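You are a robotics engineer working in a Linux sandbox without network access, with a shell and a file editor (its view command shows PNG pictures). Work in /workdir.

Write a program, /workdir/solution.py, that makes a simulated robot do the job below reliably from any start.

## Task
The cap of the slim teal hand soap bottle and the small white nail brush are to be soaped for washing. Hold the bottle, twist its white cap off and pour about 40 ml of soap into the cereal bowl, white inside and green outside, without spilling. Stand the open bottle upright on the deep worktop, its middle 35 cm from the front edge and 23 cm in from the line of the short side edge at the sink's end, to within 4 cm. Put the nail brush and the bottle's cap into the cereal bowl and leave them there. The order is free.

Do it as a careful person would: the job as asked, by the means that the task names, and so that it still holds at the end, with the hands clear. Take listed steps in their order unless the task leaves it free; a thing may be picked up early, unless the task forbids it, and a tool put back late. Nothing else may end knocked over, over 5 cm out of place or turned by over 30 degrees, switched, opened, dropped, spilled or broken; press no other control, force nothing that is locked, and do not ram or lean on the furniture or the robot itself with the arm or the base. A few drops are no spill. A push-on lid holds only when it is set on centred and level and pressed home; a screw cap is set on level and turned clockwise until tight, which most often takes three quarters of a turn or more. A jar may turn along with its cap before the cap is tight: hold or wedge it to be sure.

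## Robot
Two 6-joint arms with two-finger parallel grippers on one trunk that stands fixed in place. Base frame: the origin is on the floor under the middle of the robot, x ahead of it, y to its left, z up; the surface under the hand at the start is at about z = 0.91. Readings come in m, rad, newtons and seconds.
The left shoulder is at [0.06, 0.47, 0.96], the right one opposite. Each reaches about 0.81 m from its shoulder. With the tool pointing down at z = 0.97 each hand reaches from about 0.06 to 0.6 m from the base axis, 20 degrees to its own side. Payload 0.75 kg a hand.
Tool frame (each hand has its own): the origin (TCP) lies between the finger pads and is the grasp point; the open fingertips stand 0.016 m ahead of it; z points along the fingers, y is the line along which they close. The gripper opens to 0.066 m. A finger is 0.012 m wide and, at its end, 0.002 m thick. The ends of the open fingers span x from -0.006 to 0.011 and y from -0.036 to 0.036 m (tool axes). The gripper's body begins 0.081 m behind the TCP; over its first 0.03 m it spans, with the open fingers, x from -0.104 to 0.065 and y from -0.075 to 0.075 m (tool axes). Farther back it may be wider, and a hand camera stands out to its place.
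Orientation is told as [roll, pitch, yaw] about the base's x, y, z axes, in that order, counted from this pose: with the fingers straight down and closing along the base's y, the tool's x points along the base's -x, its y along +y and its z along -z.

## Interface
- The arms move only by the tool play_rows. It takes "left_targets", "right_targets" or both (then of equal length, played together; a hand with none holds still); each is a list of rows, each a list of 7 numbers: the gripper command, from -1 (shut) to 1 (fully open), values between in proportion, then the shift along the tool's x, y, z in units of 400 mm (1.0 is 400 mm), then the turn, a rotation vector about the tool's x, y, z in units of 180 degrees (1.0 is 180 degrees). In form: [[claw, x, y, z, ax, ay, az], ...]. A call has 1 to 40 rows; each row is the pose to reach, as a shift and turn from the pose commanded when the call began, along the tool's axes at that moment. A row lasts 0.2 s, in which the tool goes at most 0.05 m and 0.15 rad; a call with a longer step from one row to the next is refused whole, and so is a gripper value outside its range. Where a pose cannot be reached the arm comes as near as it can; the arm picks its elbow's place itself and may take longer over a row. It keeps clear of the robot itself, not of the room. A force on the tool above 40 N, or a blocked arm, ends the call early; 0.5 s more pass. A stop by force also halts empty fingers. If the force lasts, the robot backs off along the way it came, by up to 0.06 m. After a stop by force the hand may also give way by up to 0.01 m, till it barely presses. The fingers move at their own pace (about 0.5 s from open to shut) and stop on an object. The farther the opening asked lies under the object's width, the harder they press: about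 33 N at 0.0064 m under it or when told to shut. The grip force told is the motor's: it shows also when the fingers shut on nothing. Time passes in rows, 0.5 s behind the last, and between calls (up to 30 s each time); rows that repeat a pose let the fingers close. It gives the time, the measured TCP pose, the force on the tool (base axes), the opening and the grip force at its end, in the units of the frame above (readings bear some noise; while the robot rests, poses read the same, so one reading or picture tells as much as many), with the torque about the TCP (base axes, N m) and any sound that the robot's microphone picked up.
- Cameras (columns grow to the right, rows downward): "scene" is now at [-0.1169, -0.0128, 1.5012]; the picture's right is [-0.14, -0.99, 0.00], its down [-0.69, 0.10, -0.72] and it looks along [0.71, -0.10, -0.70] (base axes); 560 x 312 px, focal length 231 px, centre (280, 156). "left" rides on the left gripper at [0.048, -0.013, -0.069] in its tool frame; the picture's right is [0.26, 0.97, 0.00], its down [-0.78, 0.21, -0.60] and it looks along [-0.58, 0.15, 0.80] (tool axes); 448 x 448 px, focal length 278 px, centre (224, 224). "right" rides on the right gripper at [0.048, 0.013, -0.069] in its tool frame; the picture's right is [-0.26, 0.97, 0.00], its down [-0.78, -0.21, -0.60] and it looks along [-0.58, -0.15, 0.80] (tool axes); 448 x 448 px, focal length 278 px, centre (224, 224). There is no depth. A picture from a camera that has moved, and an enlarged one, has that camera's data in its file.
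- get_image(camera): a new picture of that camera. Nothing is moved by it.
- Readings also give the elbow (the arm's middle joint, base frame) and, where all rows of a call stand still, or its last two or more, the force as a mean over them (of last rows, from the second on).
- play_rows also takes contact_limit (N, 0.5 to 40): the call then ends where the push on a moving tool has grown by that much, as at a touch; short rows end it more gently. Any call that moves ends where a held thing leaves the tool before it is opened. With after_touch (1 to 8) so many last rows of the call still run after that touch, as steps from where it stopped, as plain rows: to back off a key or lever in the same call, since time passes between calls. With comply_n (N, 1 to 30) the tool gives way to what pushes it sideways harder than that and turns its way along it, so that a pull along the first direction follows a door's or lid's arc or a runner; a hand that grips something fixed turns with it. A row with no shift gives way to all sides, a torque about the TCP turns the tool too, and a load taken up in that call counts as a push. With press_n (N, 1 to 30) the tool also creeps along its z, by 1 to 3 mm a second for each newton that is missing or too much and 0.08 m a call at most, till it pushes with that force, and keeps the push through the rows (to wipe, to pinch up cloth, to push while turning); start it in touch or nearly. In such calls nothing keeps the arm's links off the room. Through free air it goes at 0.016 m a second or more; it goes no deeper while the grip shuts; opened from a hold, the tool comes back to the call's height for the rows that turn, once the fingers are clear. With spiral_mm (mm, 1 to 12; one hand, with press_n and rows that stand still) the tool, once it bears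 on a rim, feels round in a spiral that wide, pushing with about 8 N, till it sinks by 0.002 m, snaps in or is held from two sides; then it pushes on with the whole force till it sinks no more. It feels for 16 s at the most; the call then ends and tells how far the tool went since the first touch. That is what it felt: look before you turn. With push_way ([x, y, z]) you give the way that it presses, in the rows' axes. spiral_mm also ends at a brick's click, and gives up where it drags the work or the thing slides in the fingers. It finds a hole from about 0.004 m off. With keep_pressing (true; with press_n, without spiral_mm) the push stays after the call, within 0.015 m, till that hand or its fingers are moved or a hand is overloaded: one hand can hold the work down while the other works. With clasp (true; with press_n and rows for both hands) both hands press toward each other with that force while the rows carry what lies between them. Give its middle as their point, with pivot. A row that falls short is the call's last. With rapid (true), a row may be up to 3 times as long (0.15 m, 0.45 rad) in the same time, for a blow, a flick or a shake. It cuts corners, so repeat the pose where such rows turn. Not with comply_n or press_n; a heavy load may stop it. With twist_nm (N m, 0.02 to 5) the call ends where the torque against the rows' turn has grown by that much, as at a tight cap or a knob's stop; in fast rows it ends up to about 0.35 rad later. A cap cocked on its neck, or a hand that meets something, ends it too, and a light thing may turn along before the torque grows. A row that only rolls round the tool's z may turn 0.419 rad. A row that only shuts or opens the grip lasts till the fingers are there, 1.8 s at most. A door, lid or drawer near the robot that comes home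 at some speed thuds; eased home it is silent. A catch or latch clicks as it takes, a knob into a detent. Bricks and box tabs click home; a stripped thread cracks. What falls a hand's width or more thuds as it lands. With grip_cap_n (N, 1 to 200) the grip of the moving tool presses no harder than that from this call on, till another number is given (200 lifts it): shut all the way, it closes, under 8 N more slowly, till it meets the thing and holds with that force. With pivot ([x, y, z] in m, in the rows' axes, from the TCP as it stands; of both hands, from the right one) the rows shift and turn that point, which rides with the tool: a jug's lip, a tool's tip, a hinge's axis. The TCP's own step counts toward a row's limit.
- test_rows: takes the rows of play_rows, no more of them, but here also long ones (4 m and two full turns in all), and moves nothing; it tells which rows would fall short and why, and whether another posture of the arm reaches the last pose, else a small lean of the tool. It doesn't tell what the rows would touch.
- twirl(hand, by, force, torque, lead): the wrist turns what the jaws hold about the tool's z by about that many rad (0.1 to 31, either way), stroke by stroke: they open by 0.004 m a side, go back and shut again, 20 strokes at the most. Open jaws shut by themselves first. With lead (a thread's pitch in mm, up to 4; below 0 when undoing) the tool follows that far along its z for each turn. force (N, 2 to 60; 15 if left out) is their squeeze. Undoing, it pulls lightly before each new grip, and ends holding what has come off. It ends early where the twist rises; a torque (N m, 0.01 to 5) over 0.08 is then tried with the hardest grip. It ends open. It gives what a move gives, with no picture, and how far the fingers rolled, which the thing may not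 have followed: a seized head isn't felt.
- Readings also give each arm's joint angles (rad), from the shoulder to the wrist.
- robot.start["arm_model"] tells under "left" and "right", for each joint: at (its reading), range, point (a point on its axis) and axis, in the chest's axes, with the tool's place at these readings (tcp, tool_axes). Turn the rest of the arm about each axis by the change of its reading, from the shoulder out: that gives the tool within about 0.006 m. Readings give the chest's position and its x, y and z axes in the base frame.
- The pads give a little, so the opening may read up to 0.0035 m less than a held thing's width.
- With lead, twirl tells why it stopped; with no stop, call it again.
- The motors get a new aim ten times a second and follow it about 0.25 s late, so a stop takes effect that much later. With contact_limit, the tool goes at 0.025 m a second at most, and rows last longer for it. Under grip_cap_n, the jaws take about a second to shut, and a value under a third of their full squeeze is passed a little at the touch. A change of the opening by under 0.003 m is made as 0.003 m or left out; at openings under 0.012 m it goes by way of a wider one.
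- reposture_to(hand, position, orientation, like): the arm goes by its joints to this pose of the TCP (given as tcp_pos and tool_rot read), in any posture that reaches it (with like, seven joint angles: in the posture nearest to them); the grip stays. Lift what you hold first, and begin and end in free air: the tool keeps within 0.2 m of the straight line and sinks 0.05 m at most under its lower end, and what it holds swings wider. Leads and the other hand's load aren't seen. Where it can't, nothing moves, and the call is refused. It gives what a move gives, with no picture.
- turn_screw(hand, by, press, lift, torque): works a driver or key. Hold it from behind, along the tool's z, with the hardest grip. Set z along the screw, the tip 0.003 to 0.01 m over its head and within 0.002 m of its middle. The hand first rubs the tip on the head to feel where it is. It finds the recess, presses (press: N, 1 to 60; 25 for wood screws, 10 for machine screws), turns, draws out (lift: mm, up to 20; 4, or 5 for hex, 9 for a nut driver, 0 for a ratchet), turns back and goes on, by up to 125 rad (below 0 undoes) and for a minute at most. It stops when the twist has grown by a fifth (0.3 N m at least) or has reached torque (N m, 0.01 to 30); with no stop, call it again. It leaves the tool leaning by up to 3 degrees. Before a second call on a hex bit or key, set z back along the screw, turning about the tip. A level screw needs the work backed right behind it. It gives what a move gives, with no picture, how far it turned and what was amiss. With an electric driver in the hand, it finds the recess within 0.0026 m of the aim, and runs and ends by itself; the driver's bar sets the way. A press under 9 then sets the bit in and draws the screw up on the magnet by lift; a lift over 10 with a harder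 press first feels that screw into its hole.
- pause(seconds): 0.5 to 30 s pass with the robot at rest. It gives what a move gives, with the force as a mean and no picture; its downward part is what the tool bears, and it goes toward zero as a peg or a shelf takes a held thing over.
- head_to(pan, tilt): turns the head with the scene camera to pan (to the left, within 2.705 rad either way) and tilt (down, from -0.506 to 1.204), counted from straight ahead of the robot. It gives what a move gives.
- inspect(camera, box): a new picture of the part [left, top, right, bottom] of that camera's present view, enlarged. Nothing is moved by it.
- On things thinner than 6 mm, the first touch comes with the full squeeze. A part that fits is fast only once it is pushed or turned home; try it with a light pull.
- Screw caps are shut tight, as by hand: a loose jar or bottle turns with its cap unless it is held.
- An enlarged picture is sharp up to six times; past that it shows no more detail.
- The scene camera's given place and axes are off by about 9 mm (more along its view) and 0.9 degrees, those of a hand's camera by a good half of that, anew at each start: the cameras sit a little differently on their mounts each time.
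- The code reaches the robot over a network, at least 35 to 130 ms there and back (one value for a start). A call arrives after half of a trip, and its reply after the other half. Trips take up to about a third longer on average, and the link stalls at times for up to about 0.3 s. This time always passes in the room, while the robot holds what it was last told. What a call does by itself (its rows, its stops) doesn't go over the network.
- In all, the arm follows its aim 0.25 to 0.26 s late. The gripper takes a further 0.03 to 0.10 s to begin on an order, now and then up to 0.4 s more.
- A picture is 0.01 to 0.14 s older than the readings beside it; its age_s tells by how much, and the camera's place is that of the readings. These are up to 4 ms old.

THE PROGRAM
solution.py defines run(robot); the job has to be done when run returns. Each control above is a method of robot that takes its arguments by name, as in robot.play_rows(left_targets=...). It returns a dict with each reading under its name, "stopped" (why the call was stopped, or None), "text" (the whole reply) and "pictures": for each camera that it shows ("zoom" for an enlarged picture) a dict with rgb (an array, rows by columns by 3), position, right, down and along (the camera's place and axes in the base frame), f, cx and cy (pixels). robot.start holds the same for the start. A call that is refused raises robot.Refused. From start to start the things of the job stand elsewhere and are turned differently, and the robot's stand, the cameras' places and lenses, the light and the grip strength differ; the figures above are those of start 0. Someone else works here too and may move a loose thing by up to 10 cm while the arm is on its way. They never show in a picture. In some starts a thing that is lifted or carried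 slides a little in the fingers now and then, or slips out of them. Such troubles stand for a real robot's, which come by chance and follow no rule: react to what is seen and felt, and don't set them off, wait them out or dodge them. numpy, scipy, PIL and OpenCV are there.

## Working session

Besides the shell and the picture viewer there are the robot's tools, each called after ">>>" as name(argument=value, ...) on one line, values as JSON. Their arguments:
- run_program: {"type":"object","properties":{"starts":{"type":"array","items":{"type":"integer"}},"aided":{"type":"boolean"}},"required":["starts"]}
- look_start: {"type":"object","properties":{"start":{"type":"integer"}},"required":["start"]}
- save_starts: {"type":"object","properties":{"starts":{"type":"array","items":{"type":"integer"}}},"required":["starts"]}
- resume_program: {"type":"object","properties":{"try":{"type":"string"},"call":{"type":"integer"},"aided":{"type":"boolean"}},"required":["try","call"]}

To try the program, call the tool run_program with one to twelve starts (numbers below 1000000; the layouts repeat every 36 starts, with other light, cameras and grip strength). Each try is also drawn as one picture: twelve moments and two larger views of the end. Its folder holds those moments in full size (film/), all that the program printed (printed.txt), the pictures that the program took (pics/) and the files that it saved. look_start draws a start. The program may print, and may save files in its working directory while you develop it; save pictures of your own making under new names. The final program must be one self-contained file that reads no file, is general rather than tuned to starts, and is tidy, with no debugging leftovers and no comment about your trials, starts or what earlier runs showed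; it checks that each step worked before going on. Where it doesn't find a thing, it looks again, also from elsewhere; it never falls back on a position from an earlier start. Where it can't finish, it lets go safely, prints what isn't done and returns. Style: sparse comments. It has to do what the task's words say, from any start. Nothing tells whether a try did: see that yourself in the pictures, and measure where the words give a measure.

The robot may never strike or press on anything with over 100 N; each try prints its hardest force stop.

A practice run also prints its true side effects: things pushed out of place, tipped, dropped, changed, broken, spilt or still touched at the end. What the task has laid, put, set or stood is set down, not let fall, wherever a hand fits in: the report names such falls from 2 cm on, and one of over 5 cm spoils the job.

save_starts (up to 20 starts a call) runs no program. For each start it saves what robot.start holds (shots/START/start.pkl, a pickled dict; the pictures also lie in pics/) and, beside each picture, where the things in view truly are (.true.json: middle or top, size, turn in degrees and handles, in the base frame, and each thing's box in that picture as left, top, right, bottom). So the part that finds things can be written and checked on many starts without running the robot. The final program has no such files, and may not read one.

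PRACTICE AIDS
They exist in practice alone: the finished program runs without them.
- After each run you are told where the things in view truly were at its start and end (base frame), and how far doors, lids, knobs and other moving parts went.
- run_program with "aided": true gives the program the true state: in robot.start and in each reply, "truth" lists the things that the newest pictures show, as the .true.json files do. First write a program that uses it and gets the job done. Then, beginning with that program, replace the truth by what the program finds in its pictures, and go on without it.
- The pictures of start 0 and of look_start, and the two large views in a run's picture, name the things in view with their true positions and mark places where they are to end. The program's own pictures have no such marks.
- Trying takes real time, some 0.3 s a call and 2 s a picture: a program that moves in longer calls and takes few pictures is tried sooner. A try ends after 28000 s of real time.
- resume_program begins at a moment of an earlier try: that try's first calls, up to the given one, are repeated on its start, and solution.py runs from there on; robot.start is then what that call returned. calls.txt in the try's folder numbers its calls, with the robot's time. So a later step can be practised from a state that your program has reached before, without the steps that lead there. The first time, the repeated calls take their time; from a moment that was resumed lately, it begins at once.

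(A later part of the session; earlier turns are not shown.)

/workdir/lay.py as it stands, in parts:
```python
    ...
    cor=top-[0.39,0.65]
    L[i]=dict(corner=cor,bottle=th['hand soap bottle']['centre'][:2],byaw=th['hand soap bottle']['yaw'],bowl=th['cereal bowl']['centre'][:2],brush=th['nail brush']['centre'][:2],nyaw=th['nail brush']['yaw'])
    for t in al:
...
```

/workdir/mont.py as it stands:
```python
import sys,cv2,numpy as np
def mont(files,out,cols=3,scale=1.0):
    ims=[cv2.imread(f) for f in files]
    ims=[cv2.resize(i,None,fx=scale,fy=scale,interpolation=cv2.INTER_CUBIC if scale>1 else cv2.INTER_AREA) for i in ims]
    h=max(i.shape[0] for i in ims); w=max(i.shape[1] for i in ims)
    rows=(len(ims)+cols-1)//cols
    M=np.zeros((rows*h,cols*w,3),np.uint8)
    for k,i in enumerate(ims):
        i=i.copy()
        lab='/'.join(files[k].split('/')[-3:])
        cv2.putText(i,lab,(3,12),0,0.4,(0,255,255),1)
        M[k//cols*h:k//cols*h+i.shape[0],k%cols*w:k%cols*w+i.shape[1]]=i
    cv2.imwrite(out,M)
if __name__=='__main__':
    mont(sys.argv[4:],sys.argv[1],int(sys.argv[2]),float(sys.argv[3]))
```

View /workdir/v/a.png

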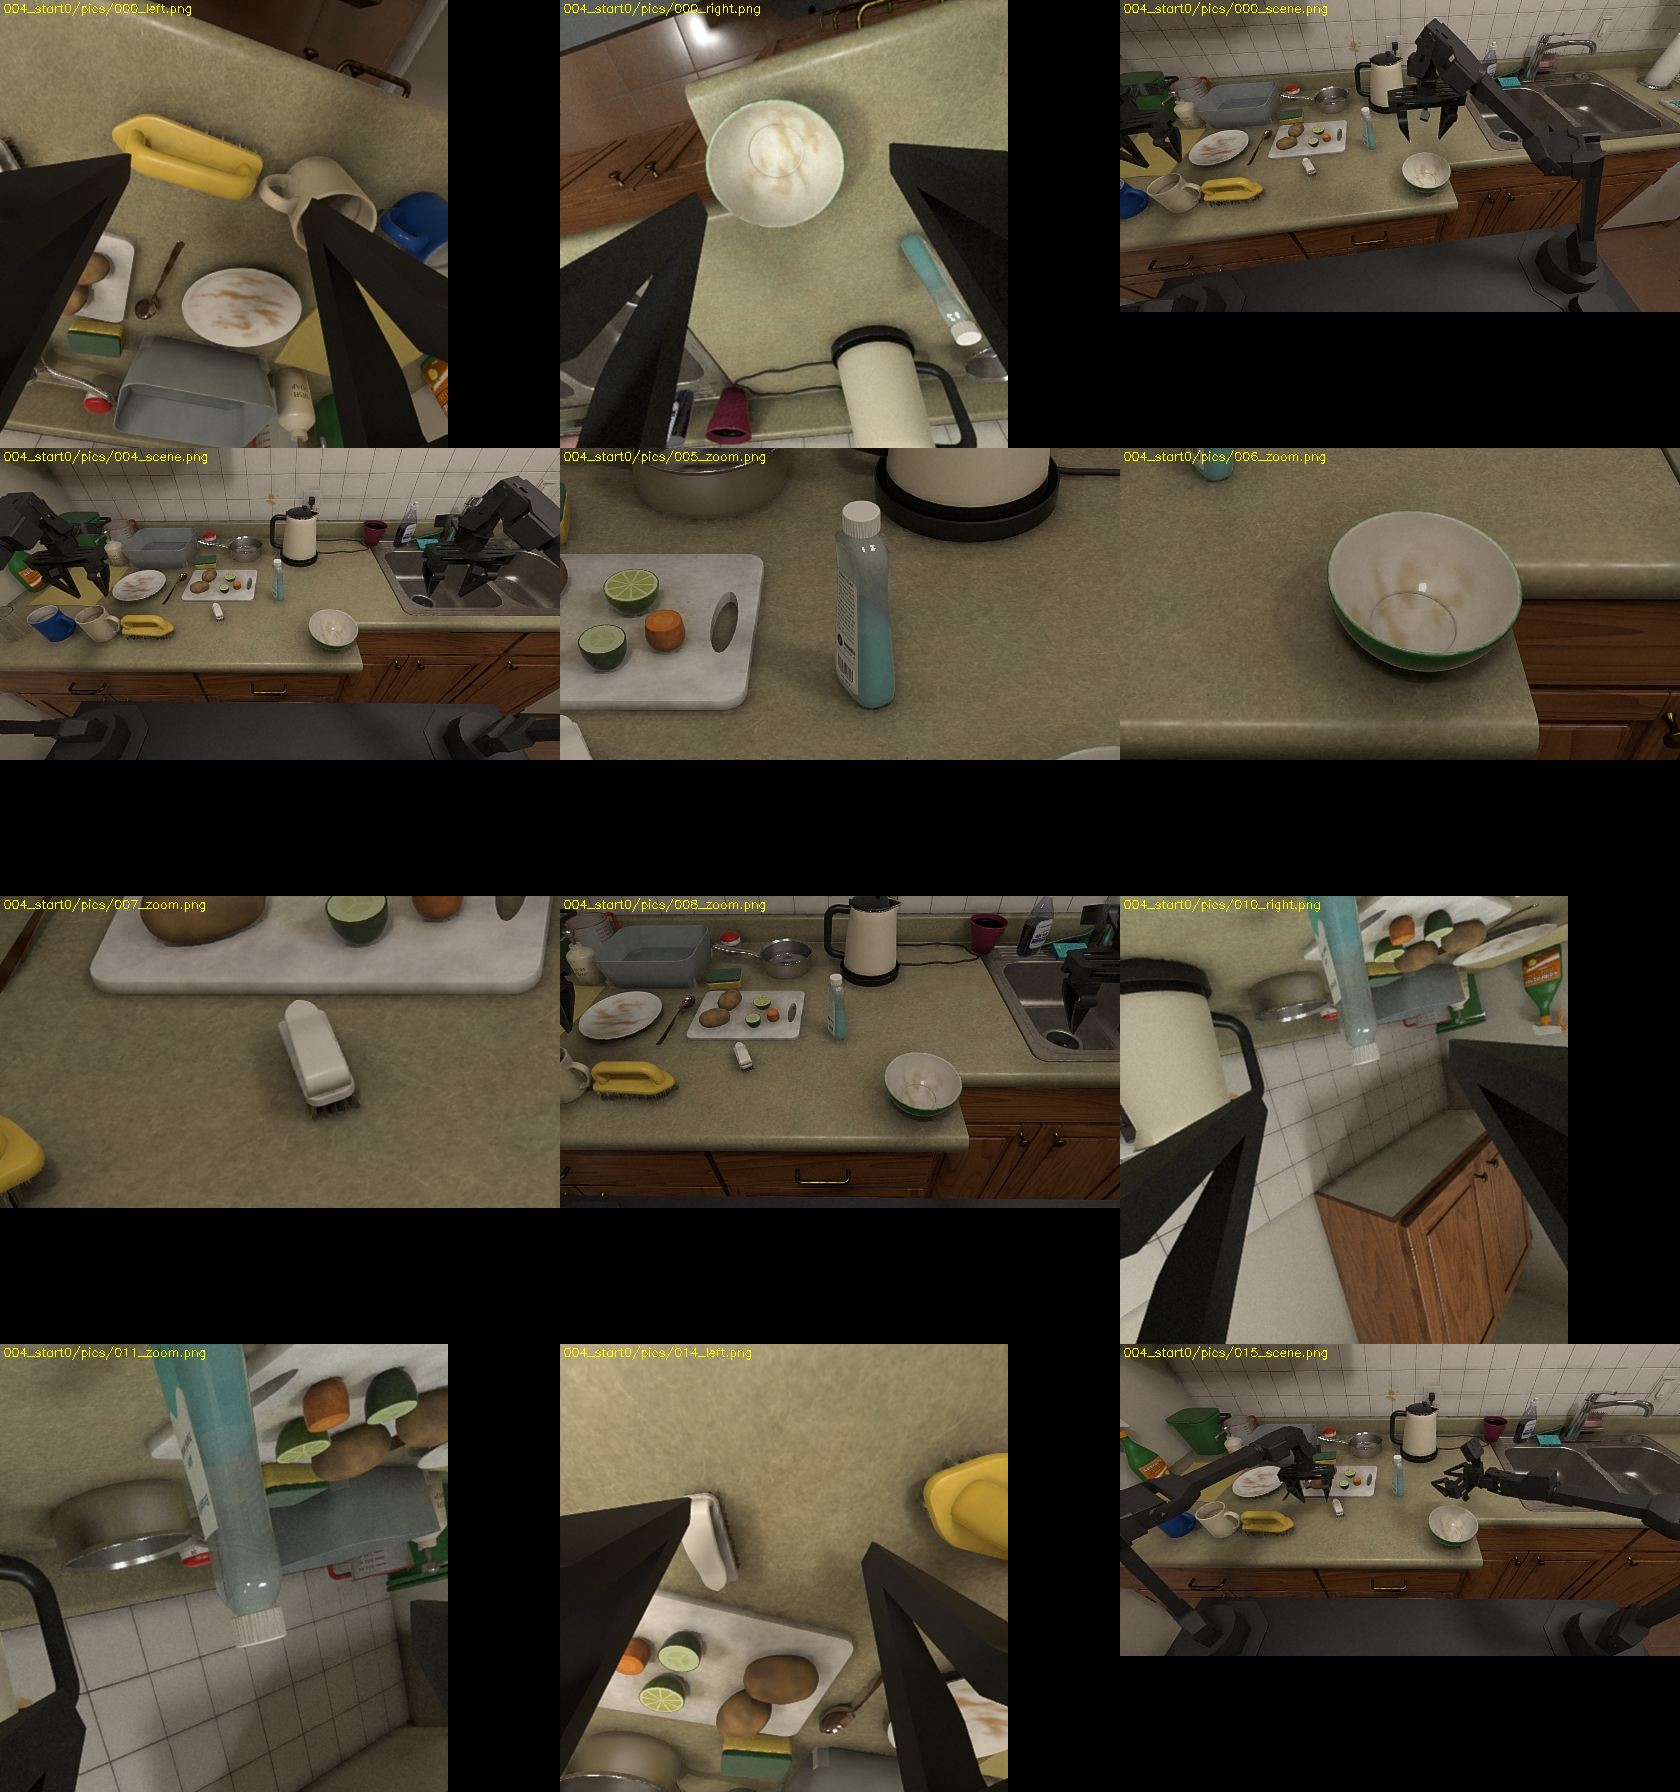

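```bash
cd /workdir; df -h . | tail -1; mkdir -p src; cat > src/a_kin.py <<'E'
import numpy as np
import cv2
from scipy import ndimage
from scipy.optimize import least_squares, minimize
from scipy.spatial.transform import Rotation

UP = np.array([0.0, 0.0, 1.0])
HANDS = ("left", "right")
OTHER = {"left": "right", "right": "left"}
SIDE = {"left": 1.0, "right": -1.0}
TOOL_DOWN = np.diag([-1.0, 1.0, -1.0])
SHOULDER = {h: np.array([0.06, 0.47 * SIDE[h], 0.96]) for h in HANDS}
UPPER_ARM, FOREARM, WRIST_TO_TCP, ELBOW_OFFSET = 0.3059, 0.30, 0.1998, 0.1961
JOINT_LOW = np.array([-3.054, -1.815, 0.035, -3.054, -1.833, -3.054])
JOINT_HIGH = np.array([3.054, 1.222, 3.107, 3.054, 2.199, 3.054])
FULL_OPENING = 0.066


def unit(v):
    v = np.asarray(v, float)
    return v / (np.linalg.norm(v) + 1e-12)


def turn(axis, angle):
    return cv2.Rodrigues(unit(axis) * float(angle))[0]


def turn_vector(v):
    return cv2.Rodrigues(np.asarray(v, float).copy())[0]


def rot_vector(R):
    return Rotation.from_matrix(R).as_rotvec()


def heading(angle):
    return np.array([np.cos(angle), np.sin(angle), 0.0])


def wrap(angle, period=2 * np.pi):
    return (angle + period / 2) % period - period / 2


class Pose:
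    def __init__(self, p, R):
        self.p, self.R = np.array(p, float), np.array(R, float)

    def __mul__(self, other):
        return Pose(self.p + self.R @ other.p, self.R @ other.R)

    def inv(self):
        return Pose(-self.R.T @ self.p, self.R.T)

    def apply(self, points):
        return np.asarray(points, float) @ self.R.T + self.p

    def shifted(self, d):
        return Pose(self.p + d, self.R)

    def backed(self, d):
        return Pose(self.p - d * self.R[:, 2], self.R)

    def turned(self, R, about=None):
        about = self.p if about is None else about
        return Pose(about + R @ (self.p - about), R @ self.R)


def tool_axes(yaw, pitch):
    """Fingers pointing along yaw and pitch below level, closing level."""
    return turn(UP, yaw) @ turn([0, 1, 0], pitch - np.pi / 2) @ TOOL_DOWN


def between(a, b, step=0.02, angle=0.08):
    w = rot_vector(b.R @ a.R.T)
    n = max(1, int(np.ceil(max(np.linalg.norm(b.p - a.p) / step, np.linalg.norm(w) / angle))))
    return [Pose(a.p + (b.p - a.p) * k / n, turn_vector(w * k / n) @ a.R) for k in range(1, n + 1)]


def through(poses, step=0.02, angle=0.08):
    return [p for a, b in zip(poses, poses[1:]) for p in between(a, b, step, angle)]


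def arm_points(hand, q):
    """Elbow, wrist and tool pose for six joint angles."""
    s = -SIDE[hand]
    waist = turn(UP, s * q[0])
    a = q[1] + ELBOW_OFFSET
    elbow = SHOULDER[hand] + waist @ np.array([np.sin(a), 0, np.cos(a)]) * UPPER_ARM
    fore = waist @ turn([0, 1, 0], q[1] + q[2])
    wrist = elbow + fore[:, 2] * FOREARM
    R = fore @ turn(UP, s * q[3]) @ turn([0, 1, 0], q[4]) @ turn(UP, s * q[5])
    return elbow, wrist, Pose(wrist + R[:, 2] * WRIST_TO_TCP, R)


def solve_arm(hand, pose):
    """Both wrist postures for a pose, joint limits aside; none beyond reach."""
    s = -SIDE[hand]
    w = pose.p - pose.R[:, 2] * WRIST_TO_TCP - SHOULDER[hand]
    d = np.linalg.norm(w)
    if not 0.1 < d < UPPER_ARM + FOREARM:
        return []
    yaw = np.arctan2(w[1], w[0])
    lean = np.arctan2(np.hypot(w[0], w[1]), w[2])
    upper = lean - np.arccos((UPPER_ARM ** 2 + d * d - FOREARM ** 2) / (2 * UPPER_ARM * d))
    fore = lean + np.arccos((FOREARM ** 2 + d * d - UPPER_ARM ** 2) / (2 * FOREARM * d))
    cy, sy, cf, sf = np.cos(yaw), np.sin(yaw), np.cos(fore), np.sin(fore)
    M = np.array([[cy * cf, sy * cf, -sf], [-sy, cy, 0], [cy * sf, sy * sf, cf]]) @ pose.R
    bend = np.arccos(np.clip(M[2, 2], -1, 1))
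    a, c = np.arctan2(M[1, 2], M[0, 2]), np.arctan2(M[2, 1], -M[2, 0])
    base = [s * yaw, upper - ELBOW_OFFSET, fore - upper + ELBOW_OFFSET]
    return [np.array(base + [s * a, bend, s * c]),
            np.array(base + [s * wrap(a + np.pi), -bend, s * wrap(c + np.pi)])]


def joint_margin(q):
    return float(min((q - JOINT_LOW).min(), (JOINT_HIGH - q).min()))


def follow_joints(hand, q, poses):
    """Joint angles along poses, continuing from q; None where the arm can't follow."""
    out = []
    for pose in poses:
        options = [q + wrap(s - q) for s in solve_arm(hand, pose)]
        if not options:
            return None
        q = min(options, key=lambda s: np.abs(s - q).sum())
        if joint_margin(q) < 0:
            return None
        out.append(q)
    return np.array(out)
E
cat > src/b_arm.py <<'E'


class Arms:
    """Both arms: keeps the commanded poses and turns paths into rows."""

    def __init__(self, robot):
        self.robot = robot
        self.state = {}
        self.note(robot.start)
        self.command = {h: self.pose(h) for h in HANDS}
        self.grip = {h: 2 * min(self.width(h) / FULL_OPENING, 1.0) - 1 for h in HANDS}

    def note(self, reply):
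        self.state.update(reply)
        return reply

    def pose(self, hand):
        R = Rotation.from_euler("xyz", self.state[hand + "_tool_rot"]).as_matrix()
        return Pose(self.state[hand + "_tcp_pos"], R @ TOOL_DOWN)

    def joints(self, hand):
        return np.delete(np.array(self.state[hand + "_joint angles"], float), 2)

    def width(self, hand):
        return self.state[hand + "_width"]

    def force(self, hand):
        return np.array(self.state[hand + "_contact_force"])

    def rows(self, hand, poses):
        back = self.command[hand].inv()
        steps = [back * p for p in poses]
        return [[float(self.grip[hand]), *map(float, s.p / 0.4), *map(float, rot_vector(s.R) / np.pi)]
                for s in steps]

    def play(self, paths, **options):
        """Plays one pose per row for each hand; returns why it stopped, or None."""
        n = max(len(p) for p in paths.values())
        paths = {h: list(p) + [p[-1]] * (n - len(p)) for h, p in paths.items()}
        for i in range(0, n, 40):
            parts = {h: p[i:i + 40] for h, p in paths.items()}
            rows = {h + "_targets": self.rows(h, p) for h, p in parts.items()}
            reply = self.note(self.robot.play_rows(**rows, **options))
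            for h, p in parts.items():
                self.command[h] = self.pose(h) if reply["stopped"] else p[-1]
            if reply["stopped"]:
                return reply["stopped"]
        return None

    def move(self, hand, *poses, step=0.03, angle=0.12, **options):
        return self.play({hand: through([self.command[hand], *poses], step, angle)}, **options)

    def settle(self, hand, goal, tolerance=0.0015, tries=3):
        """Takes up the soft joints' lag until the reading is at the goal."""
        for _ in range(tries):
            now = self.pose(hand)
            d, w = goal.p - now.p, rot_vector(goal.R @ now.R.T)
            if np.linalg.norm(d) < tolerance and np.linalg.norm(w) < 0.02:
                break
            c = self.command[hand]
            aim = Pose(c.p + 0.8 * d, turn_vector(0.6 * w) @ c.R)
            self.move(hand, aim, aim)

    def set_grip(self, hand, width, **options):
        self.grip[hand] = float(np.clip(2 * width / FULL_OPENING - 1, -1, 1))
        return self.play({hand: [self.command[hand]] * 2}, **options)

    def reposture(self, hand, pose, q=None):
        angles = Rotation.from_matrix(pose.R @ TOOL_DOWN).as_euler("xyz")
        options = {} if q is None else {"like": [float(a) for a in np.insert(q, 2, 0.0)]}
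        reply = self.note(self.robot.reposture_to(hand=hand, position=[float(a) for a in pose.p],
                                                  orientation=[float(a) for a in angles], **options))
        self.command[hand] = self.pose(hand) if reply["stopped"] else pose
        return reply["stopped"]
E
cat > t1.py <<'E'
import pickle
exec(open('src/a_kin.py').read()); exec(open('src/b_arm.py').read())
class R: pass
for i in (0,3,5,21):
    r=R(); r.start=pickle.load(open(f'shots/{i}/start.pkl','rb'))
    A=Arms(r)
    for h in HANDS:
        e,w,p=arm_points(h,A.joints(h)); P=A.pose(h)
        print(np.round(p.p-P.p,4),np.round(rot_vector(p.R@P.R.T),3),np.round(e-r.start[h+'_elbow'],4),np.round(solve_arm(h,P)[0]-A.joints(h),3))
e,w,p=arm_points('right',np.array([0.707, 0.0, 1.943, 1.508, 0.134, -1.56]))
print(p.p,Rotation.from_matrix(p.R@TOOL_DOWN).as_euler('xyz'), Rotation.from_matrix(tool_axes(0.85,0.37)@TOOL_DOWN).as_euler('xyz'))
E
python3 t1.py
```

```text
/dev/vda        252G  1.5G   80G   2% /
[ 0.0002 -0.0002 -0.0002] [ 0.     0.    -0.002] [ 0.0005 -0.0001 -0.    ] [-0.001 -0.001 -0.     0.     0.001  0.001]
[-0.0003  0.      0.0001] [0.002 0.002 0.001] [ 0.0003 -0.     -0.0002] [ 0.001  0.001 -0.002 -0.003  0.001 -0.   ]
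[0.0002 0.0002 0.0003] [-0.002  0.002 -0.   ] [ 0.0003  0.0009 -0.0002] [ 0.002  0.001 -0.    -0.003  0.     0.   ]
[-0.0002 -0.     -0.0001] [0.001 0.002 0.002] [ 0.0003 -0.0003  0.0001] [ 0.001  0.001 -0.001 -0.002  0.001  0.002]
[ 0.0001 -0.0005 -0.    ] [ 0.     0.002 -0.002] [ 0.0005  0.0001 -0.0001] [-0.002 -0.002  0.001 -0.    -0.002 -0.   ]
[-0.0002 -0.      0.0001] [0.002 0.002 0.002] [-0.0005 -0.0004  0.0003] [ 0.001  0.    -0.    -0.003 -0.     0.002]
[-0.0001  0.0004  0.0002] [0.001 0.    0.001] [-0.0002 -0.0003  0.0001] [ 0.001  0.     0.001  0.    -0.002 -0.   ]
[ 0.0003 -0.0003 -0.0005] [-0.     0.002  0.002] [ 0.0005  0.0002 -0.0001] [ 0.001 -0.002 -0.     0.    -0.     0.003]
[ 0.44026623 -0.11008993  1.07736623] [ 0.00187253 -1.19370301  0.84889445] [ 1.11022302e-16 -1.20079633e+00  8.50000000e-01]
```

```bash
cd /workdir; cat > src/x_util.py <<'E'


def truth(A, name):
    for t in A.state.get('truth', []):
        if t['name'] == name: return t
def proj(p, P):
    d=np.array(P)-p['position']; z=d@p['along']
    return p['cx']+p['f']*(d@p['right'])/z, p['cy']+p['f']*(d@p['down'])/z
def zoom(A, P, k=4):
    p=A.scene; u,v=proj(p,P); w,h=280/k,156/k
    r=A.note(A.robot.inspect(camera='scene',box=[float(u-w),float(v-h),float(u+w),float(v+h)]))
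def say(A, tag, h=None):
    s=tag+' t=%.1f'%A.state['time_s']
    for h in ([h] if h else HANDS):
        P=A.pose(h); c=A.command[h]
        s+=f"\n  {h} p{np.round(P.p,4)} err{np.round((P.p-c.p)*1000,1)} rot{np.round(np.degrees(rot_vector(P.R@c.R.T)),1)} w{A.width(h)} g{A.state[h+'_grip_force']} F{A.force(h)} M{A.state[h+'_moment']} q{np.round(A.joints(h),2)}"
    for n in ('hand soap bottle','lid'):
        t=truth(A,n)
        if t: s+=f"\n  {n} {t['centre']} {t['yaw']} {t['tilt']} {({k:v for k,v in t.items() if k not in ('name','centre','yaw','tilt','size','foot_top_z')})}"
    print(s)
E
cat > e2.py <<'E'
def run(robot):
    A=Arms(robot)
    A.note(robot.head_to(pan=0.0,tilt=0.72))
    A.scene=A.note(robot.get_image(camera='scene'))['pictures']['scene']
    b=truth(A,'hand soap bottle'); B=np.array(b['centre']); yaw=np.radians(30)
    G=Pose([B[0],B[1],1.0],tool_axes(yaw,0.35))
    pre=G.backed(0.09).shifted([0,0,0.02])
    A.reposture('right',pre.shifted([0,0,0.06]))
    A.move('right',pre); A.settle('right',pre); say(A,'pre','right')
    robot.get_image(camera='right'); zoom(A,pre.backed(0.05).p,3)
    A.move('right',G.backed(0.04),step=0.015); A.settle('right',G.backed(0.04)); robot.get_image(camera='right')
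    A.move('right',G,step=0.01); A.settle('right',G); say(A,'at','right')
    robot.get_image(camera='right'); zoom(A,G.p,4)
    A.set_grip('right',0); zoom(A,G.p,4); say(A,'shut','right'); robot.get_image(camera='right')
    S=Pose([0.36,0.12,1.0],tool_axes(np.radians(60),0.35))
    A.move('right',G.shifted([0,0,0.04]),step=0.015); zoom(A,G.p,3); say(A,'lift','right')
    A.move('right',S.shifted([0,0,0.04]),step=0.025); zoom(A,S.p,3);say(A,'over','right')
    print(A.move('right',S.shifted([0,0,-0.01]),step=0.005,contact_limit=6)); zoom(A,S.p,3);say(A,'down','right')
    L=np.array(truth(A,'lid')['centre'])
    C=Pose(L+[0,0,0.007],tool_axes(np.radians(-50-90),np.pi/2))
    A.move('left',C.shifted([0,0,0.06])); A.settle('left',C.shifted([0,0,0.06])); say(A,'above')
    robot.get_image(camera='left'); zoom(A,L,3)
    A.move('left',C.shifted([0,0,0.025])); A.settle('left',C.shifted([0,0,0.025]));robot.get_image(camera='left')
    A.move('left',C,step=0.008); A.settle('left',C); say(A,'oncap')
    robot.get_image(camera='left'); zoom(A,L,5);robot.get_image(camera='right')
E
cat src/a_kin.py src/b_arm.py src/x_util.py e2.py > solution.py
```

```text
(no output)
```

>>> run_program(starts=[0], aided=true)

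```text
start 0: the program ran to its end; ended at 42 s after 44 calls; force stops 0; side effects: hand soap is still touched; picture: runs/005_start0/film.png
truly, at the start (base frame, m): hand soap bottle middle [0.559, 0.026, 0.991], turned -150.0 degrees; cereal bowl middle [0.348, -0.146, 0.944], turned -174.0 degrees; deep worktop top [0.64, 0.42, 0.91], turned -90.0 degrees; nail brush middle [0.459, 0.239, 0.929], turned -154.0 degrees; lid middle [0.559, 0.026, 1.068], turned -150.0 degrees; scrubbing brush middle [0.37, 0.443, 0.952], turned -90.0 degrees; mug middle [0.37, 0.582, 0.957], turned -90.0 degrees; mug middle [0.37, 0.732, 0.957], turned -90.0 degrees; potato middle [0.585, 0.335, 0.939], turned -70.0 degrees; side plate middle [0.613, 0.59, 0.92], turned -90.0 degrees; spoon middle [0.605, 0.447, 0.919], turned -10.0 degrees; cucumber end middle [0.575, 0.235, 0.933], turned -90.0 degrees; potato middle [0.66, 0.315, 0.939], turned -20.0 degrees
truly, at the end (base frame, m): hand soap bottle middle [0.36, 0.118, 0.991], turned -120.0 degrees; cereal bowl middle [0.348, -0.146, 0.944], turned -174.0 degrees; deep worktop top [0.64, 0.42, 0.91], turned -90.0 degrees; nail brush middle [0.459, 0.239, 0.929], turned -154.0 degrees; lid middle [0.36, 0.118, 1.068], turned -120.0 degrees; cucumber end middle [0.575, 0.235, 0.933], turned -90.0 degrees; carrot top middle [0.6, 0.19, 0.933], turned -90.0 degrees; cutlery drawer middle [0.469, 0.053, 0.758], slid to 0.0 (shut 0.0, open 0.42); squeezed lime half middle [0.65, 0.225, 0.932], turned -90.0 degrees; plastic board middle [0.63, 0.26, 0.915], turned -90.0 degrees; potato middle [0.585, 0.335, 0.939], turned -70.0 degrees; scrubbing brush middle [0.37, 0.443, 0.952], turned -90.0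 degrees; potato middle [0.66, 0.315, 0.939], turned -20.0 degrees; spoon middle [0.605, 0.447, 0.919], turned -10.0 degrees
truly, parts that move: cutlery drawer slides from 0 (shut) to 420 (open) mm: 0 at the start, 0 to 0 on the way, 0 at the end; kettle lid turns from 0 (shut) to 82 (open) degrees: -0 at the start, -0 to -0 on the way, -0 at the end
0.14, -0.14] q[ 0.94  0.37  1.54 -1.45  0.39  1.59]
  hand soap bottle [0.559, 0.026, 0.991] -150.0 0 {}
  lid [0.559, 0.026, 1.068] -150.0 0 {}
at t=18.8
  right p[0.5607 0.026  0.9992] err[  0.1  -0.7 -14.3] rot[-1.   1.1 -0. ] w0.0661 g0.1 F[-1.8 -5.   2. ] M[0.14, 0.11, 0.13] q[ 0.87  0.7   1.16 -1.32  0.34  1.43]
  hand soap bottle [0.559, 0.026, 0.991] -150.0 0 {}
  lid [0.559, 0.026, 1.068] -150.0 0 {}
shut t=20.4
  right p[0.5608 0.0261 0.9996] err[  0.2  -0.6 -13.9] rot[-0.9  1.  -0.1] w0.028 g33.4 F[2.4 2.6 2.2] M[0.08, 0.1, -0.02] q[ 0.87  0.7   1.16 -1.33  0.34  1.44]
  hand soap bottle [0.56, 0.025, 0.991] -150.0 1 {}
  lid [0.56, 0.024, 1.068] -150.0 1 {}
lift t=21.8
  right p[0.5594 0.0256 1.0009] err[  0.4  -0.4 -39.1] rot[-2.6  2.4  0.1] w0.028 g32.6 F[-2.2 -4.5 -6.5] M[0.13, -0.12, 0.28] q[ 0.87  0.7   1.12 -1.06  0.37  1.16]
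  hand soap bottle [0.558, 0.024, 0.994] -150.0 3 {}
  lid [0.562, 0.027, 1.07] -150.0 3 {}
over t=24.5
  right p[0.3643 0.1212 1.0016] err[  4.3   1.2 -38.4] rot[-3.   1.3 -0.7] w0.028 g32.9 F[  6.   16.4 -10.8] M[-0.13, 0.02, -0.3] q[ 1.12  0.53  1.41 -1.13  0.09  1.15]
  hand soap bottle [0.363, 0.119, 0.994] -121.0 3 {}
  lid [0.366, 0.122, 1.071] -121.0 3 {}
stopped in row 9 (right hand): the force on the tool changed by as much as was asked; the commanded pose now lies on the row's line, as far along as the tool got
down t=27.1
  right p[0.3611 0.1201 0.9992] err[0. 0. 0.] rot[0. 0. 0.] w0.028 g32.5 F[ 0.3  0.7 -0.1] M[0.11, -0.17, 0.08] q[ 1.12  0.52  1.46 -2.04  0.09  2.06]
  hand soap bottle [0.361, 0.118, 0.991] -120.0 0 {}
  lid [0.361, 0.118, 1.068] -120.0 0 {}
above t=33.3
  left p[0.3612 0.1173 1.1345] err[ 0.6  0.3 -1.4] rot[0.8 0.1 0.3] w0.0661 g0.1 F[-17.7  21.4 -19.5] M[-0.28, -0.13, 0.01] q[ 0.87  0.53  0.53 -0.01  2.09 -1.58]
  right p[0.3606 0.1199 0.9993] err[-0.5 -0.2  0.1] rot[-0.4  0.1  0.4] w0.028 g32.8 F[ 1.   0.7 -1.4] M[0.01, -0.27, -0.21] q[ 1.12  0.52  1.45 -1.95  0.07  1.97]
  hand soap bottle [0.36, 0.118, 0.991] -120.0 0 {}
  lid [0.36, 0.118, 1.068] -120.0 0 {}
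oncap t=41.8
  left p[0.3605 0.1179 1.0758] err[  1.6  -2.8 -19.2] rot[2.6 1.6 0. ] w0.0661 g0.0 F[ 3.7 -5.4 -4.1] M[0.22, 0.0, 0.04] q[ 0.86  0.4   0.97  0.    1.78 -1.58]
  right p[0.3607 0.1199 0.9991] err[-0.4 -0.2 -0.1] rot[-0.5  0.2  0.6] w0.028 g32.9 F[ 0.6  0.9 -0.6] M[-0.01, -0.22, -0.13] q[ 1.12  0.52  1.45 -1.95  0.07  1.97]
  hand soap bottle [0.36, 0.118, 0.991] -120.0 0 {}
  lid [0.36, 0.118, 1.068] -120.0 0 {}
```

```bash
cd /workdir; head -12 runs/005_start0/printed.txt; python3 mont.py v/a.png 3 1 $(ls runs/005_start0/pics/*zoom.png); python3 mont.py v/b.png 4 1 $(ls runs/005_start0/pics/*{right,left}.png | grep -v 000_)
```

```text
pre t=8.5
  right p[ 0.4859 -0.016   1.0449] err[ -0.4   1.6 -16.3] rot[-1.4  1.2 -0.2] w0.0661 g0.0 F[-3.6 -4.4 -1.7] M[-0.08, -0.14, -0.14] q[ 0.94  0.37  1.54 -1.45  0.39  1.59]
  hand soap bottle [0.559, 0.026, 0.991] -150.0 0 {}
  lid [0.559, 0.026, 1.068] -150.0 0 {}
at t=18.8
  right p[0.5607 0.026  0.9992] err[  0.1  -0.7 -14.3] rot[-1.   1.1 -0. ] w0.0661 g0.1 F[-1.8 -5.   2. ] M[0.14, 0.11, 0.13] q[ 0.87  0.7   1.16 -1.32  0.34  1.43]
  hand soap bottle [0.559, 0.026, 0.991] -150.0 0 {}
  lid [0.559, 0.026, 1.068] -150.0 0 {}
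shut t=20.4
  right p[0.5608 0.0261 0.9996] err[  0.2  -0.6 -13.9] rot[-0.9  1.  -0.1] w0.028 g33.4 F[2.4 2.6 2.2] M[0.08, 0.1, -0.02] q[ 0.87  0.7   1.16 -1.33  0.34  1.44]
  hand soap bottle [0.56, 0.025, 0.991] -150.0 1 {}
  lid [0.56, 0.024, 1.068] -150.0 1 {}
```

View /workdir/v/a.png

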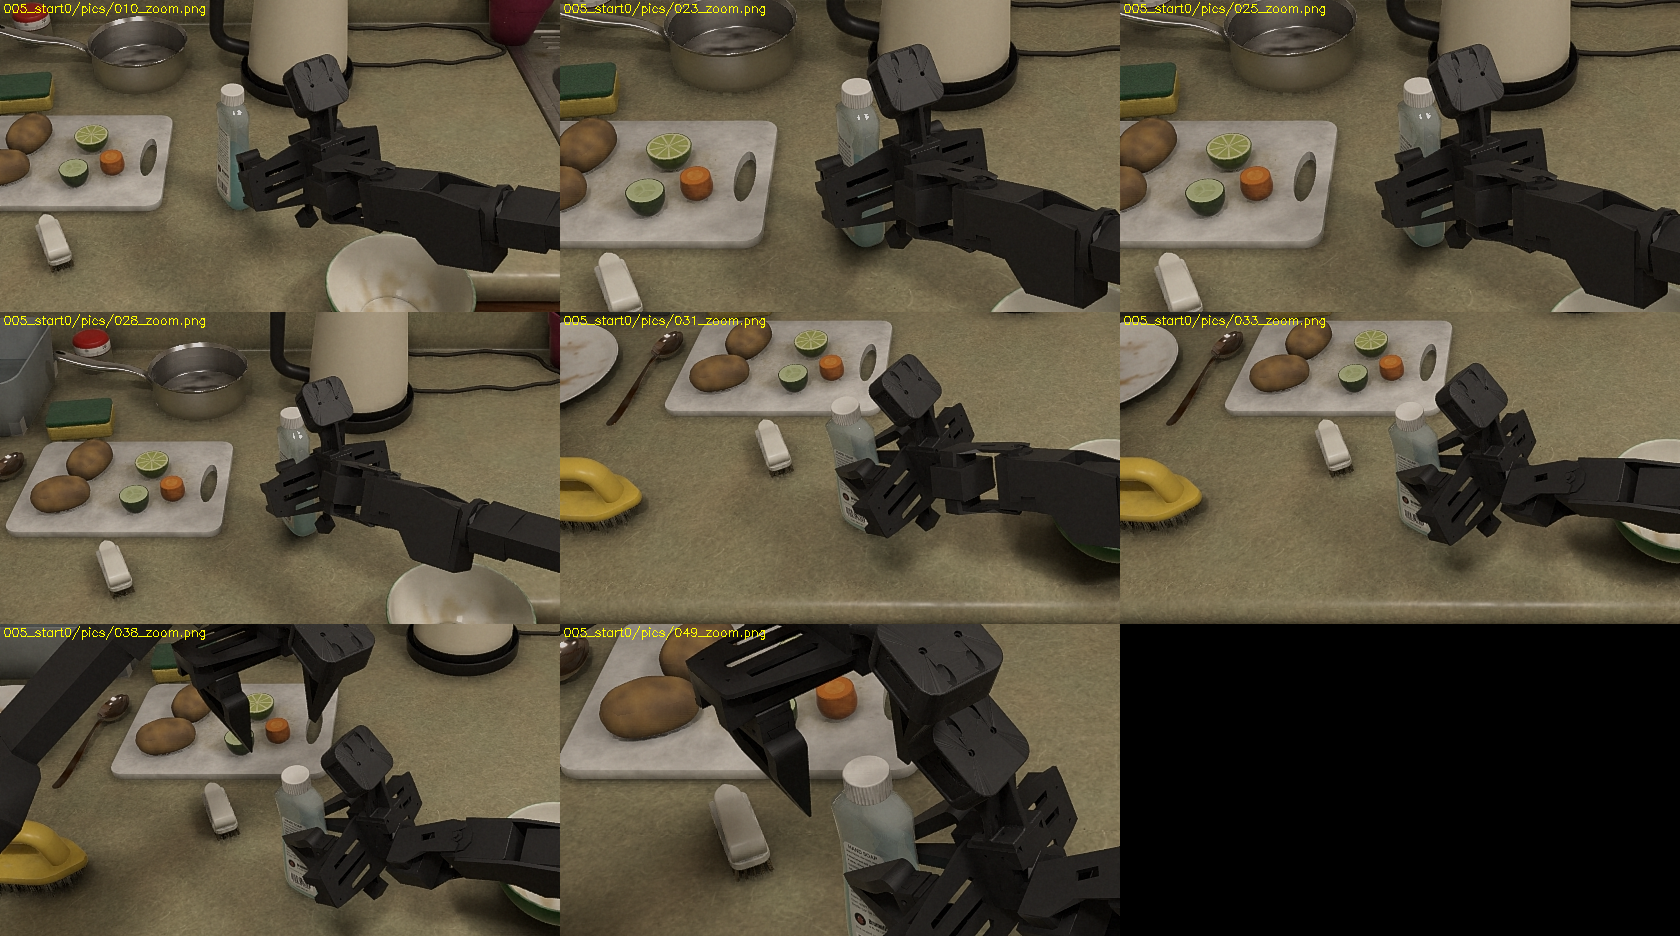

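View /workdir/v/b.png

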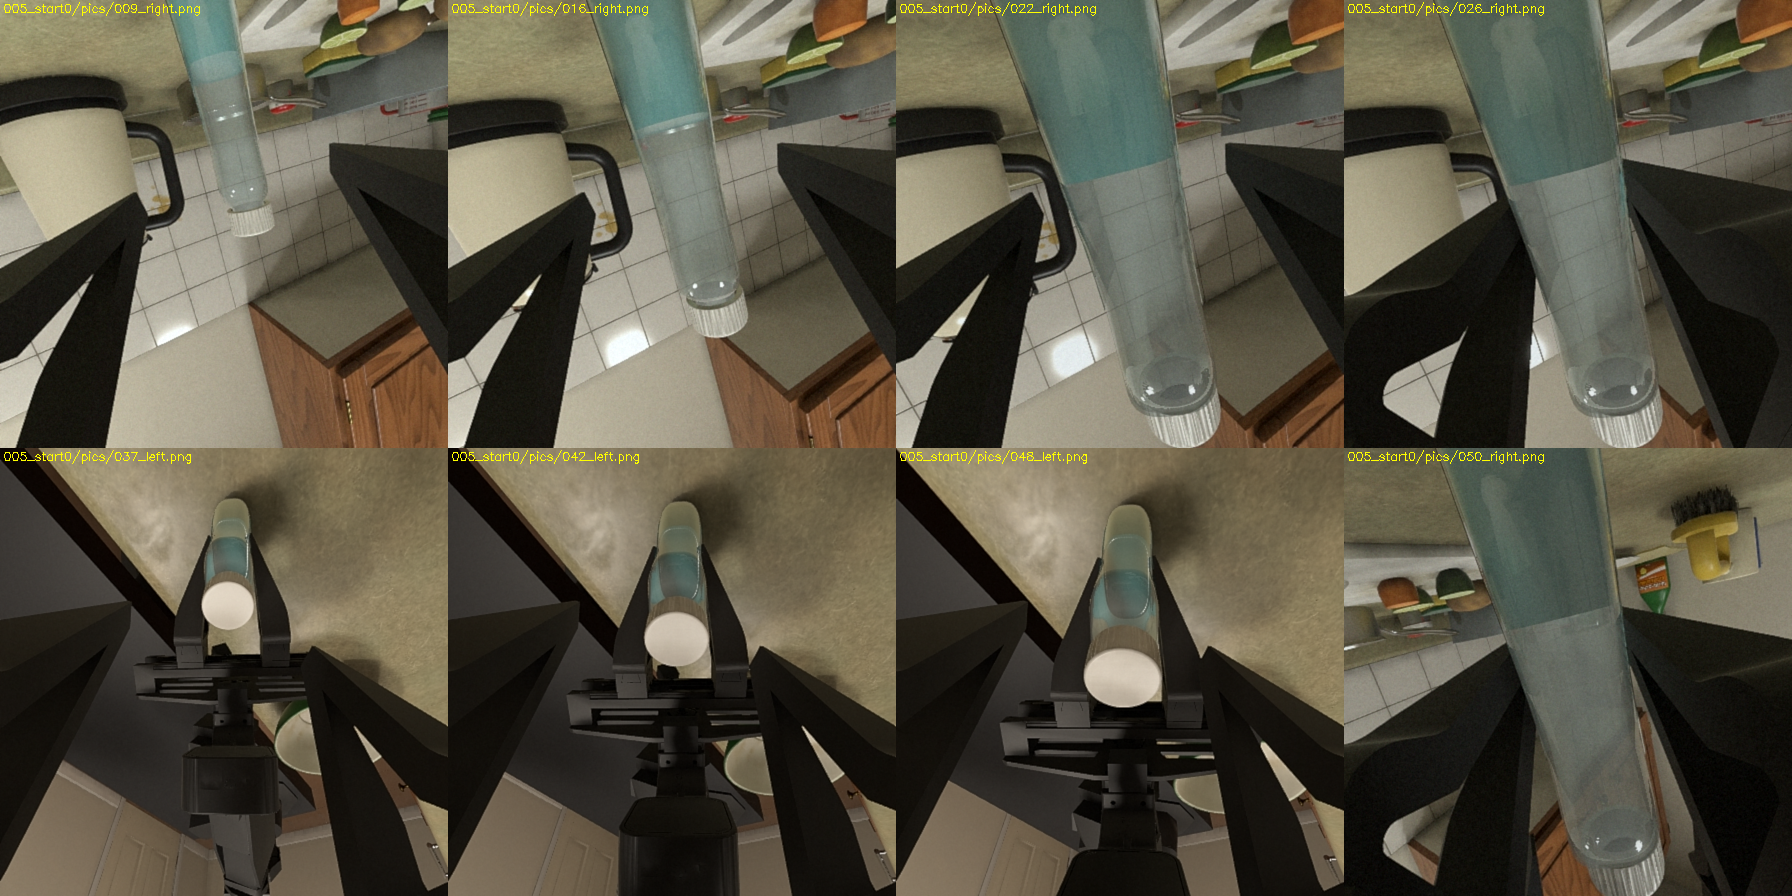

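```bash
cd /workdir; tail -3 runs/005_start0/calls.txt; cat > e3.py <<'E'
def run(robot):
    robot.start=robot.pause(seconds=0.5)
    A=Arms(robot); A.grip['right']=-1
    A.scene=A.note(robot.get_image(camera='scene'))['pictures']['scene']
    L=np.array([0.36,0.118,1.068])
    for k in range(4):
        r=A.note(robot.twirl(hand='left',by=-3.0,force=33,lead=-3))
        print([l for l in r['text'].split('\n') if not l.startswith(('left_','right_','chest','head'))], r['stopped'])
        zoom(A,L,4); say(A,'tw'); robot.get_image(camera='left')
        if A.width('left')<0.029: break
E
cat src/a_kin.py src/b_arm.py src/x_util.py e3.py > solution.py
```

```text
42 41.9 s get_image
43 42.1 s inspect
44 42.2 s get_image
```

>>> resume_program(try="005_start0", call=44, aided=true)

```text
start 0: the program ran to its end; ended at 94 s after 5 calls; force stops 0; side effects: hand soap is still touched; hand soap/cap is still touched; picture: runs/006_start0/film.png
truly, at the start (base frame, m): hand soap bottle middle [0.559, 0.026, 0.991], turned -150.0 degrees; cereal bowl middle [0.348, -0.146, 0.944], turned -174.0 degrees; deep worktop top [0.64, 0.42, 0.91], turned -90.0 degrees; nail brush middle [0.459, 0.239, 0.929], turned -154.0 degrees; lid middle [0.559, 0.026, 1.068], turned -150.0 degrees; scrubbing brush middle [0.37, 0.443, 0.952], turned -90.0 degrees; mug middle [0.37, 0.582, 0.957], turned -90.0 degrees; mug middle [0.37, 0.732, 0.957], turned -90.0 degrees; potato middle [0.585, 0.335, 0.939], turned -70.0 degrees; side plate middle [0.613, 0.59, 0.92], turned -90.0 degrees; spoon middle [0.605, 0.447, 0.919], turned -10.0 degrees; cucumber end middle [0.575, 0.235, 0.933], turned -90.0 degrees; potato middle [0.66, 0.315, 0.939], turned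 -20.0 degrees
truly, at the end (base frame, m): hand soap bottle middle [0.361, 0.117, 0.992], turned -119.0 degrees; cereal bowl middle [0.348, -0.146, 0.944], turned -174.0 degrees; deep worktop top [0.64, 0.42, 0.91], turned -90.0 degrees; nail brush middle [0.459, 0.239, 0.929], turned -154.0 degrees; lid middle [0.364, 0.12, 1.071], turned 49.0 degrees; cucumber end middle [0.575, 0.235, 0.933], turned -90.0 degrees; carrot top middle [0.6, 0.19, 0.933], turned -90.0 degrees; cutlery drawer middle [0.469, 0.053, 0.758], slid to 0.0 (shut 0.0, open 0.42); squeezed lime half middle [0.65, 0.225, 0.932], turned -90.0 degrees; plastic board middle [0.63, 0.26, 0.915], turned -90.0 degrees; potato middle [0.585, 0.335, 0.939], turned -70.0 degrees; scrubbing brush middle [0.37, 0.443, 0.952], turned -90.0 degrees; potato middle [0.66, 0.315, 0.939], turned -20.0 degrees; spoon middle [0.605, 0.447, 0.919], turned -10.0 degrees
truly, parts that move: cutlery drawer slides from 0 (shut) to 420 (open) mm: 0 at the start, 0 to 0 on the way, 0 at the end; kettle lid turns from 0 (shut) to 82 (open) degrees: -0 at the start, -0 to -0 on the way, -0 at the end
['time_s: 93.1', 'fingers rolled: -2.88', 'strokes: 6', 'stopped: the arm has no room for the strokes'] the arm has no room for the strokes
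tw t=93.1
  left p[0.3634 0.1151 1.0801] err[ 2.8 -2.9  3.5] rot[ -0.5  -2.8 -97.8] w0.0252 g32.8 F[ 13.6 -14.6  17.4] M[0.4, 0.45, -0.11] q[0.86 0.37 0.99 0.   1.74 3.  ]
  right p[0.3613 0.1191 0.9999] err[ 0.7 -0.8  0.6] rot[ 0.2  0.3 -0.1] w0.028 g32.8 F[ 0.6 -0.3 -0.1] M[0.04, -0.09, 0.12] q[ 1.12  0.52  1.46 -1.97  0.06  1.99]
  hand soap bottle [0.361, 0.117, 0.992] -119.0 3 {}
  lid [0.364, 0.12, 1.071] 49.0 3 {}
```

```bash
cd /workdir; cat > e3.py <<'E'
def run(robot):
    robot.start=robot.pause(seconds=0.5)
    A=Arms(robot); A.grip['right']=-1
    A.scene=A.note(robot.get_image(camera='scene'))['pictures']['scene']
    L=np.array([0.36,0.118,1.068])
    def roll(a,dz=0,**o):
        c=A.command['left']; n=int(np.ceil(abs(a)/0.2))
        ps=[Pose(c.p-c.R[:,2]*dz*k/n,c.R@turn(UP,a*k/n)) for k in range(1,n+1)]
        s=A.play({'left':ps+[ps[-1]]},**o)
        if s: print('STOP',s)
    def st(tag):
        t=truth(A,'lid'); b=truth(A,'hand soap bottle')
        print(tag,'t',A.state['time_s'],'p',A.pose('left').p,'q7',A.joints('left')[5],'w',A.width('left'),'Mz',A.state['left_moment'][2],'F',A.force('left'),'lid',t['centre'],t['yaw'],t['tilt'],'b',b['centre'],b['yaw'],b['tilt'])
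    roll(0.8)
    for k in range(7):
        A.set_grip('left',0); st('shut')
        for j in range(2):
            roll(-0.8,0.0004); st('turn')
        zoom(A,L,5)
        A.set_grip('left',0.045); st('open')
        robot.get_image(camera='left')
        roll(1.6)
E
cat src/a_kin.py src/b_arm.py src/x_util.py e3.py > solution.py
```

```text
(no output)
```

>>> resume_program(try="005_start0", call=44, aided=true)

```text
start 0: the program ran to its end; ended at 106 s after 52 calls; force stops 0; side effects: hand soap is still touched; picture: runs/007_start0/film.png
truly, at the start (base frame, m): hand soap bottle middle [0.559, 0.026, 0.991], turned -150.0 degrees; cereal bowl middle [0.348, -0.146, 0.944], turned -174.0 degrees; deep worktop top [0.64, 0.42, 0.91], turned -90.0 degrees; nail brush middle [0.459, 0.239, 0.929], turned -154.0 degrees; lid middle [0.559, 0.026, 1.068], turned -150.0 degrees; scrubbing brush middle [0.37, 0.443, 0.952], turned -90.0 degrees; mug middle [0.37, 0.582, 0.957], turned -90.0 degrees; mug middle [0.37, 0.732, 0.957], turned -90.0 degrees; potato middle [0.585, 0.335, 0.939], turned -70.0 degrees; side plate middle [0.613, 0.59, 0.92], turned -90.0 degrees; spoon middle [0.605, 0.447, 0.919], turned -10.0 degrees; cucumber end middle [0.575, 0.235, 0.933], turned -90.0 degrees; potato middle [0.66, 0.315, 0.939], turned -20.0 degrees
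truly, at the end (base frame, m): hand soap bottle middle [0.358, 0.119, 0.992], turned -119.0 degrees; cereal bowl middle [0.348, -0.146, 0.944], turned -174.0 degrees; deep worktop top [0.64, 0.42, 0.91], turned -90.0 degrees; nail brush middle [0.459, 0.239, 0.929], turned -154.0 degrees; lid middle [0.359, 0.124, 1.072], turned 155.0 degrees; cucumber end middle [0.575, 0.235, 0.933], turned -90.0 degrees; carrot top middle [0.6, 0.19, 0.933], turned -90.0 degrees; cutlery drawer middle [0.469, 0.053, 0.758], slid to 0.0 (shut 0.0, open 0.42); squeezed lime half middle [0.65, 0.225, 0.932], turned -90.0 degrees; plastic board middle [0.63, 0.26, 0.915], turned -90.0 degrees; potato middle [0.585, 0.335, 0.939], turned -70.0 degrees; scrubbing brush middle [0.37, 0.443, 0.952], turned -90.0 degrees; potato middle [0.66, 0.315, 0.939], turned -20.0 degrees; spoon middle [0.605, 0.447, 0.919], turned -10.0 degrees
truly, parts that move: cutlery drawer slides from 0 (shut) to 420 (open) mm: 0 at the start, 0 to 0 on the way, 0 at the end
 [ 3.  -6.4  2.5] lid [0.358, 0.122, 1.072] 154.0 2 b [0.357, 0.119, 0.992] -119.0 2
shut t 73.0 p [0.3586 0.1183 1.0895] q7 -2.377 w 0.0252 Mz -0.01 F [-5.1  5.6 -1.2] lid [0.358, 0.123, 1.072] 153.0 3 b [0.357, 0.119, 0.992] -119.0 3
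turn t 74.7 p [0.3595 0.1181 1.0896] q7 -1.583 w 0.0252 Mz -0.06 F [ 10.9 -13.   10.8] lid [0.359, 0.122, 1.072] -162.0 1 b [0.357, 0.119, 0.992] -120.0 3
turn t 76.3 p [0.3587 0.118  1.0896] q7 -0.789 w 0.0252 Mz 0.03 F [-7.6  6.3 -2.8] lid [0.359, 0.122, 1.072] -116.0 1 b [0.357, 0.119, 0.992] -120.0 3
open t 77.7 p [0.3586 0.1185 1.0899] q7 -0.784 w 0.0454 Mz -0.06 F [-5.6  5.  -6.4] lid [0.359, 0.122, 1.072] -116.0 3 b [0.357, 0.119, 0.992] -119.0 3
shut t 81.5 p [0.3588 0.1186 1.0909] q7 -2.379 w 0.0255 Mz 0.03 F [-4.6  4.5 -0.7] lid [0.359, 0.123, 1.072] -116.0 3 b [0.357, 0.119, 0.992] -119.0 3
turn t 83.2 p [0.3591 0.1186 1.091 ] q7 -1.588 w 0.0255 Mz -0.06 F [ 5.  -6.   4.2] lid [0.359, 0.123, 1.072] -71.0 2 b [0.358, 0.119, 0.992] -119.0 3
turn t 84.8 p [0.3582 0.1186 1.0919] q7 -0.784 w 0.0255 Mz -0.07 F [-1.5 -0.1  0.2] lid [0.358, 0.123, 1.073] -25.0 1 b [0.357, 0.119, 0.992] -119.0 3
open t 86.2 p [0.3583 0.1187 1.092 ] q7 -0.78 w 0.0454 Mz -0.1 F [-4.   3.4 -3.4] lid [0.359, 0.123, 1.072] -24.0 3 b [0.357, 0.119, 0.992] -119.0 3
shut t 90.1 p [0.3587 0.1193 1.0926] q7 -2.377 w 0.0252 Mz -0.02 F [-8.2  9.7 -4.4] lid [0.359, 0.124, 1.072] -25.0 4 b [0.358, 0.119, 0.992] -119.0 4
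turn t 91.7 p [0.3593 0.1187 1.0928] q7 -1.587 w 0.0252 Mz -0.06 F [ 4.6 -6.5  5.5] lid [0.36, 0.124, 1.072] 20.0 3 b [0.358, 0.119, 0.992] -120.0 4
turn t 93.4 p [0.3587 0.1188 1.0931] q7 -0.789 w 0.0252 Mz -0.04 F [-0.6 -0.7  0.1] lid [0.359, 0.124, 1.073] 65.0 1 b [0.358, 0.119, 0.992] -119.0 4
open t 94.8 p [0.3589 0.1189 1.0932] q7 -0.784 w 0.0451 Mz -0.06 F [-4.5  2.6 -3.8] lid [0.359, 0.124, 1.072] 66.0 4 b [0.358, 0.119, 0.992] -119.0 4
shut t 98.7 p [0.3593 0.1191 1.0931] q7 -2.379 w 0.0252 Mz -0.04 F [ 7.6 -8.8  7.9] lid [0.36, 0.124, 1.072] 64.0 3 b [0.358, 0.119, 0.992] -119.0 4
turn t 100.3 p [0.3584 0.119  1.0933] q7 -1.585 w 0.0252 Mz -0.03 F [-8.4 10.8 -5.4] lid [0.359, 0.124, 1.072] 110.0 3 b [0.358, 0.119, 0.993] -119.0 4
turn t 102.0 p [0.3585 0.1187 1.0935] q7 -0.784 w 0.0252 Mz -0.08 F [-2.7  3.1 -3.4] lid [0.359, 0.124, 1.073] 155.0 2 b [0.358, 0.119, 0.993] -119.0 4
open t 103.4 p [0.3587 0.1188 1.0937] q7 -0.78 w 0.0451 Mz -0.08 F [-3.9  3.7 -4.4] lid [0.359, 0.124, 1.072] 155.0 4 b [0.358, 0.119, 0.993] -119.0 4
```

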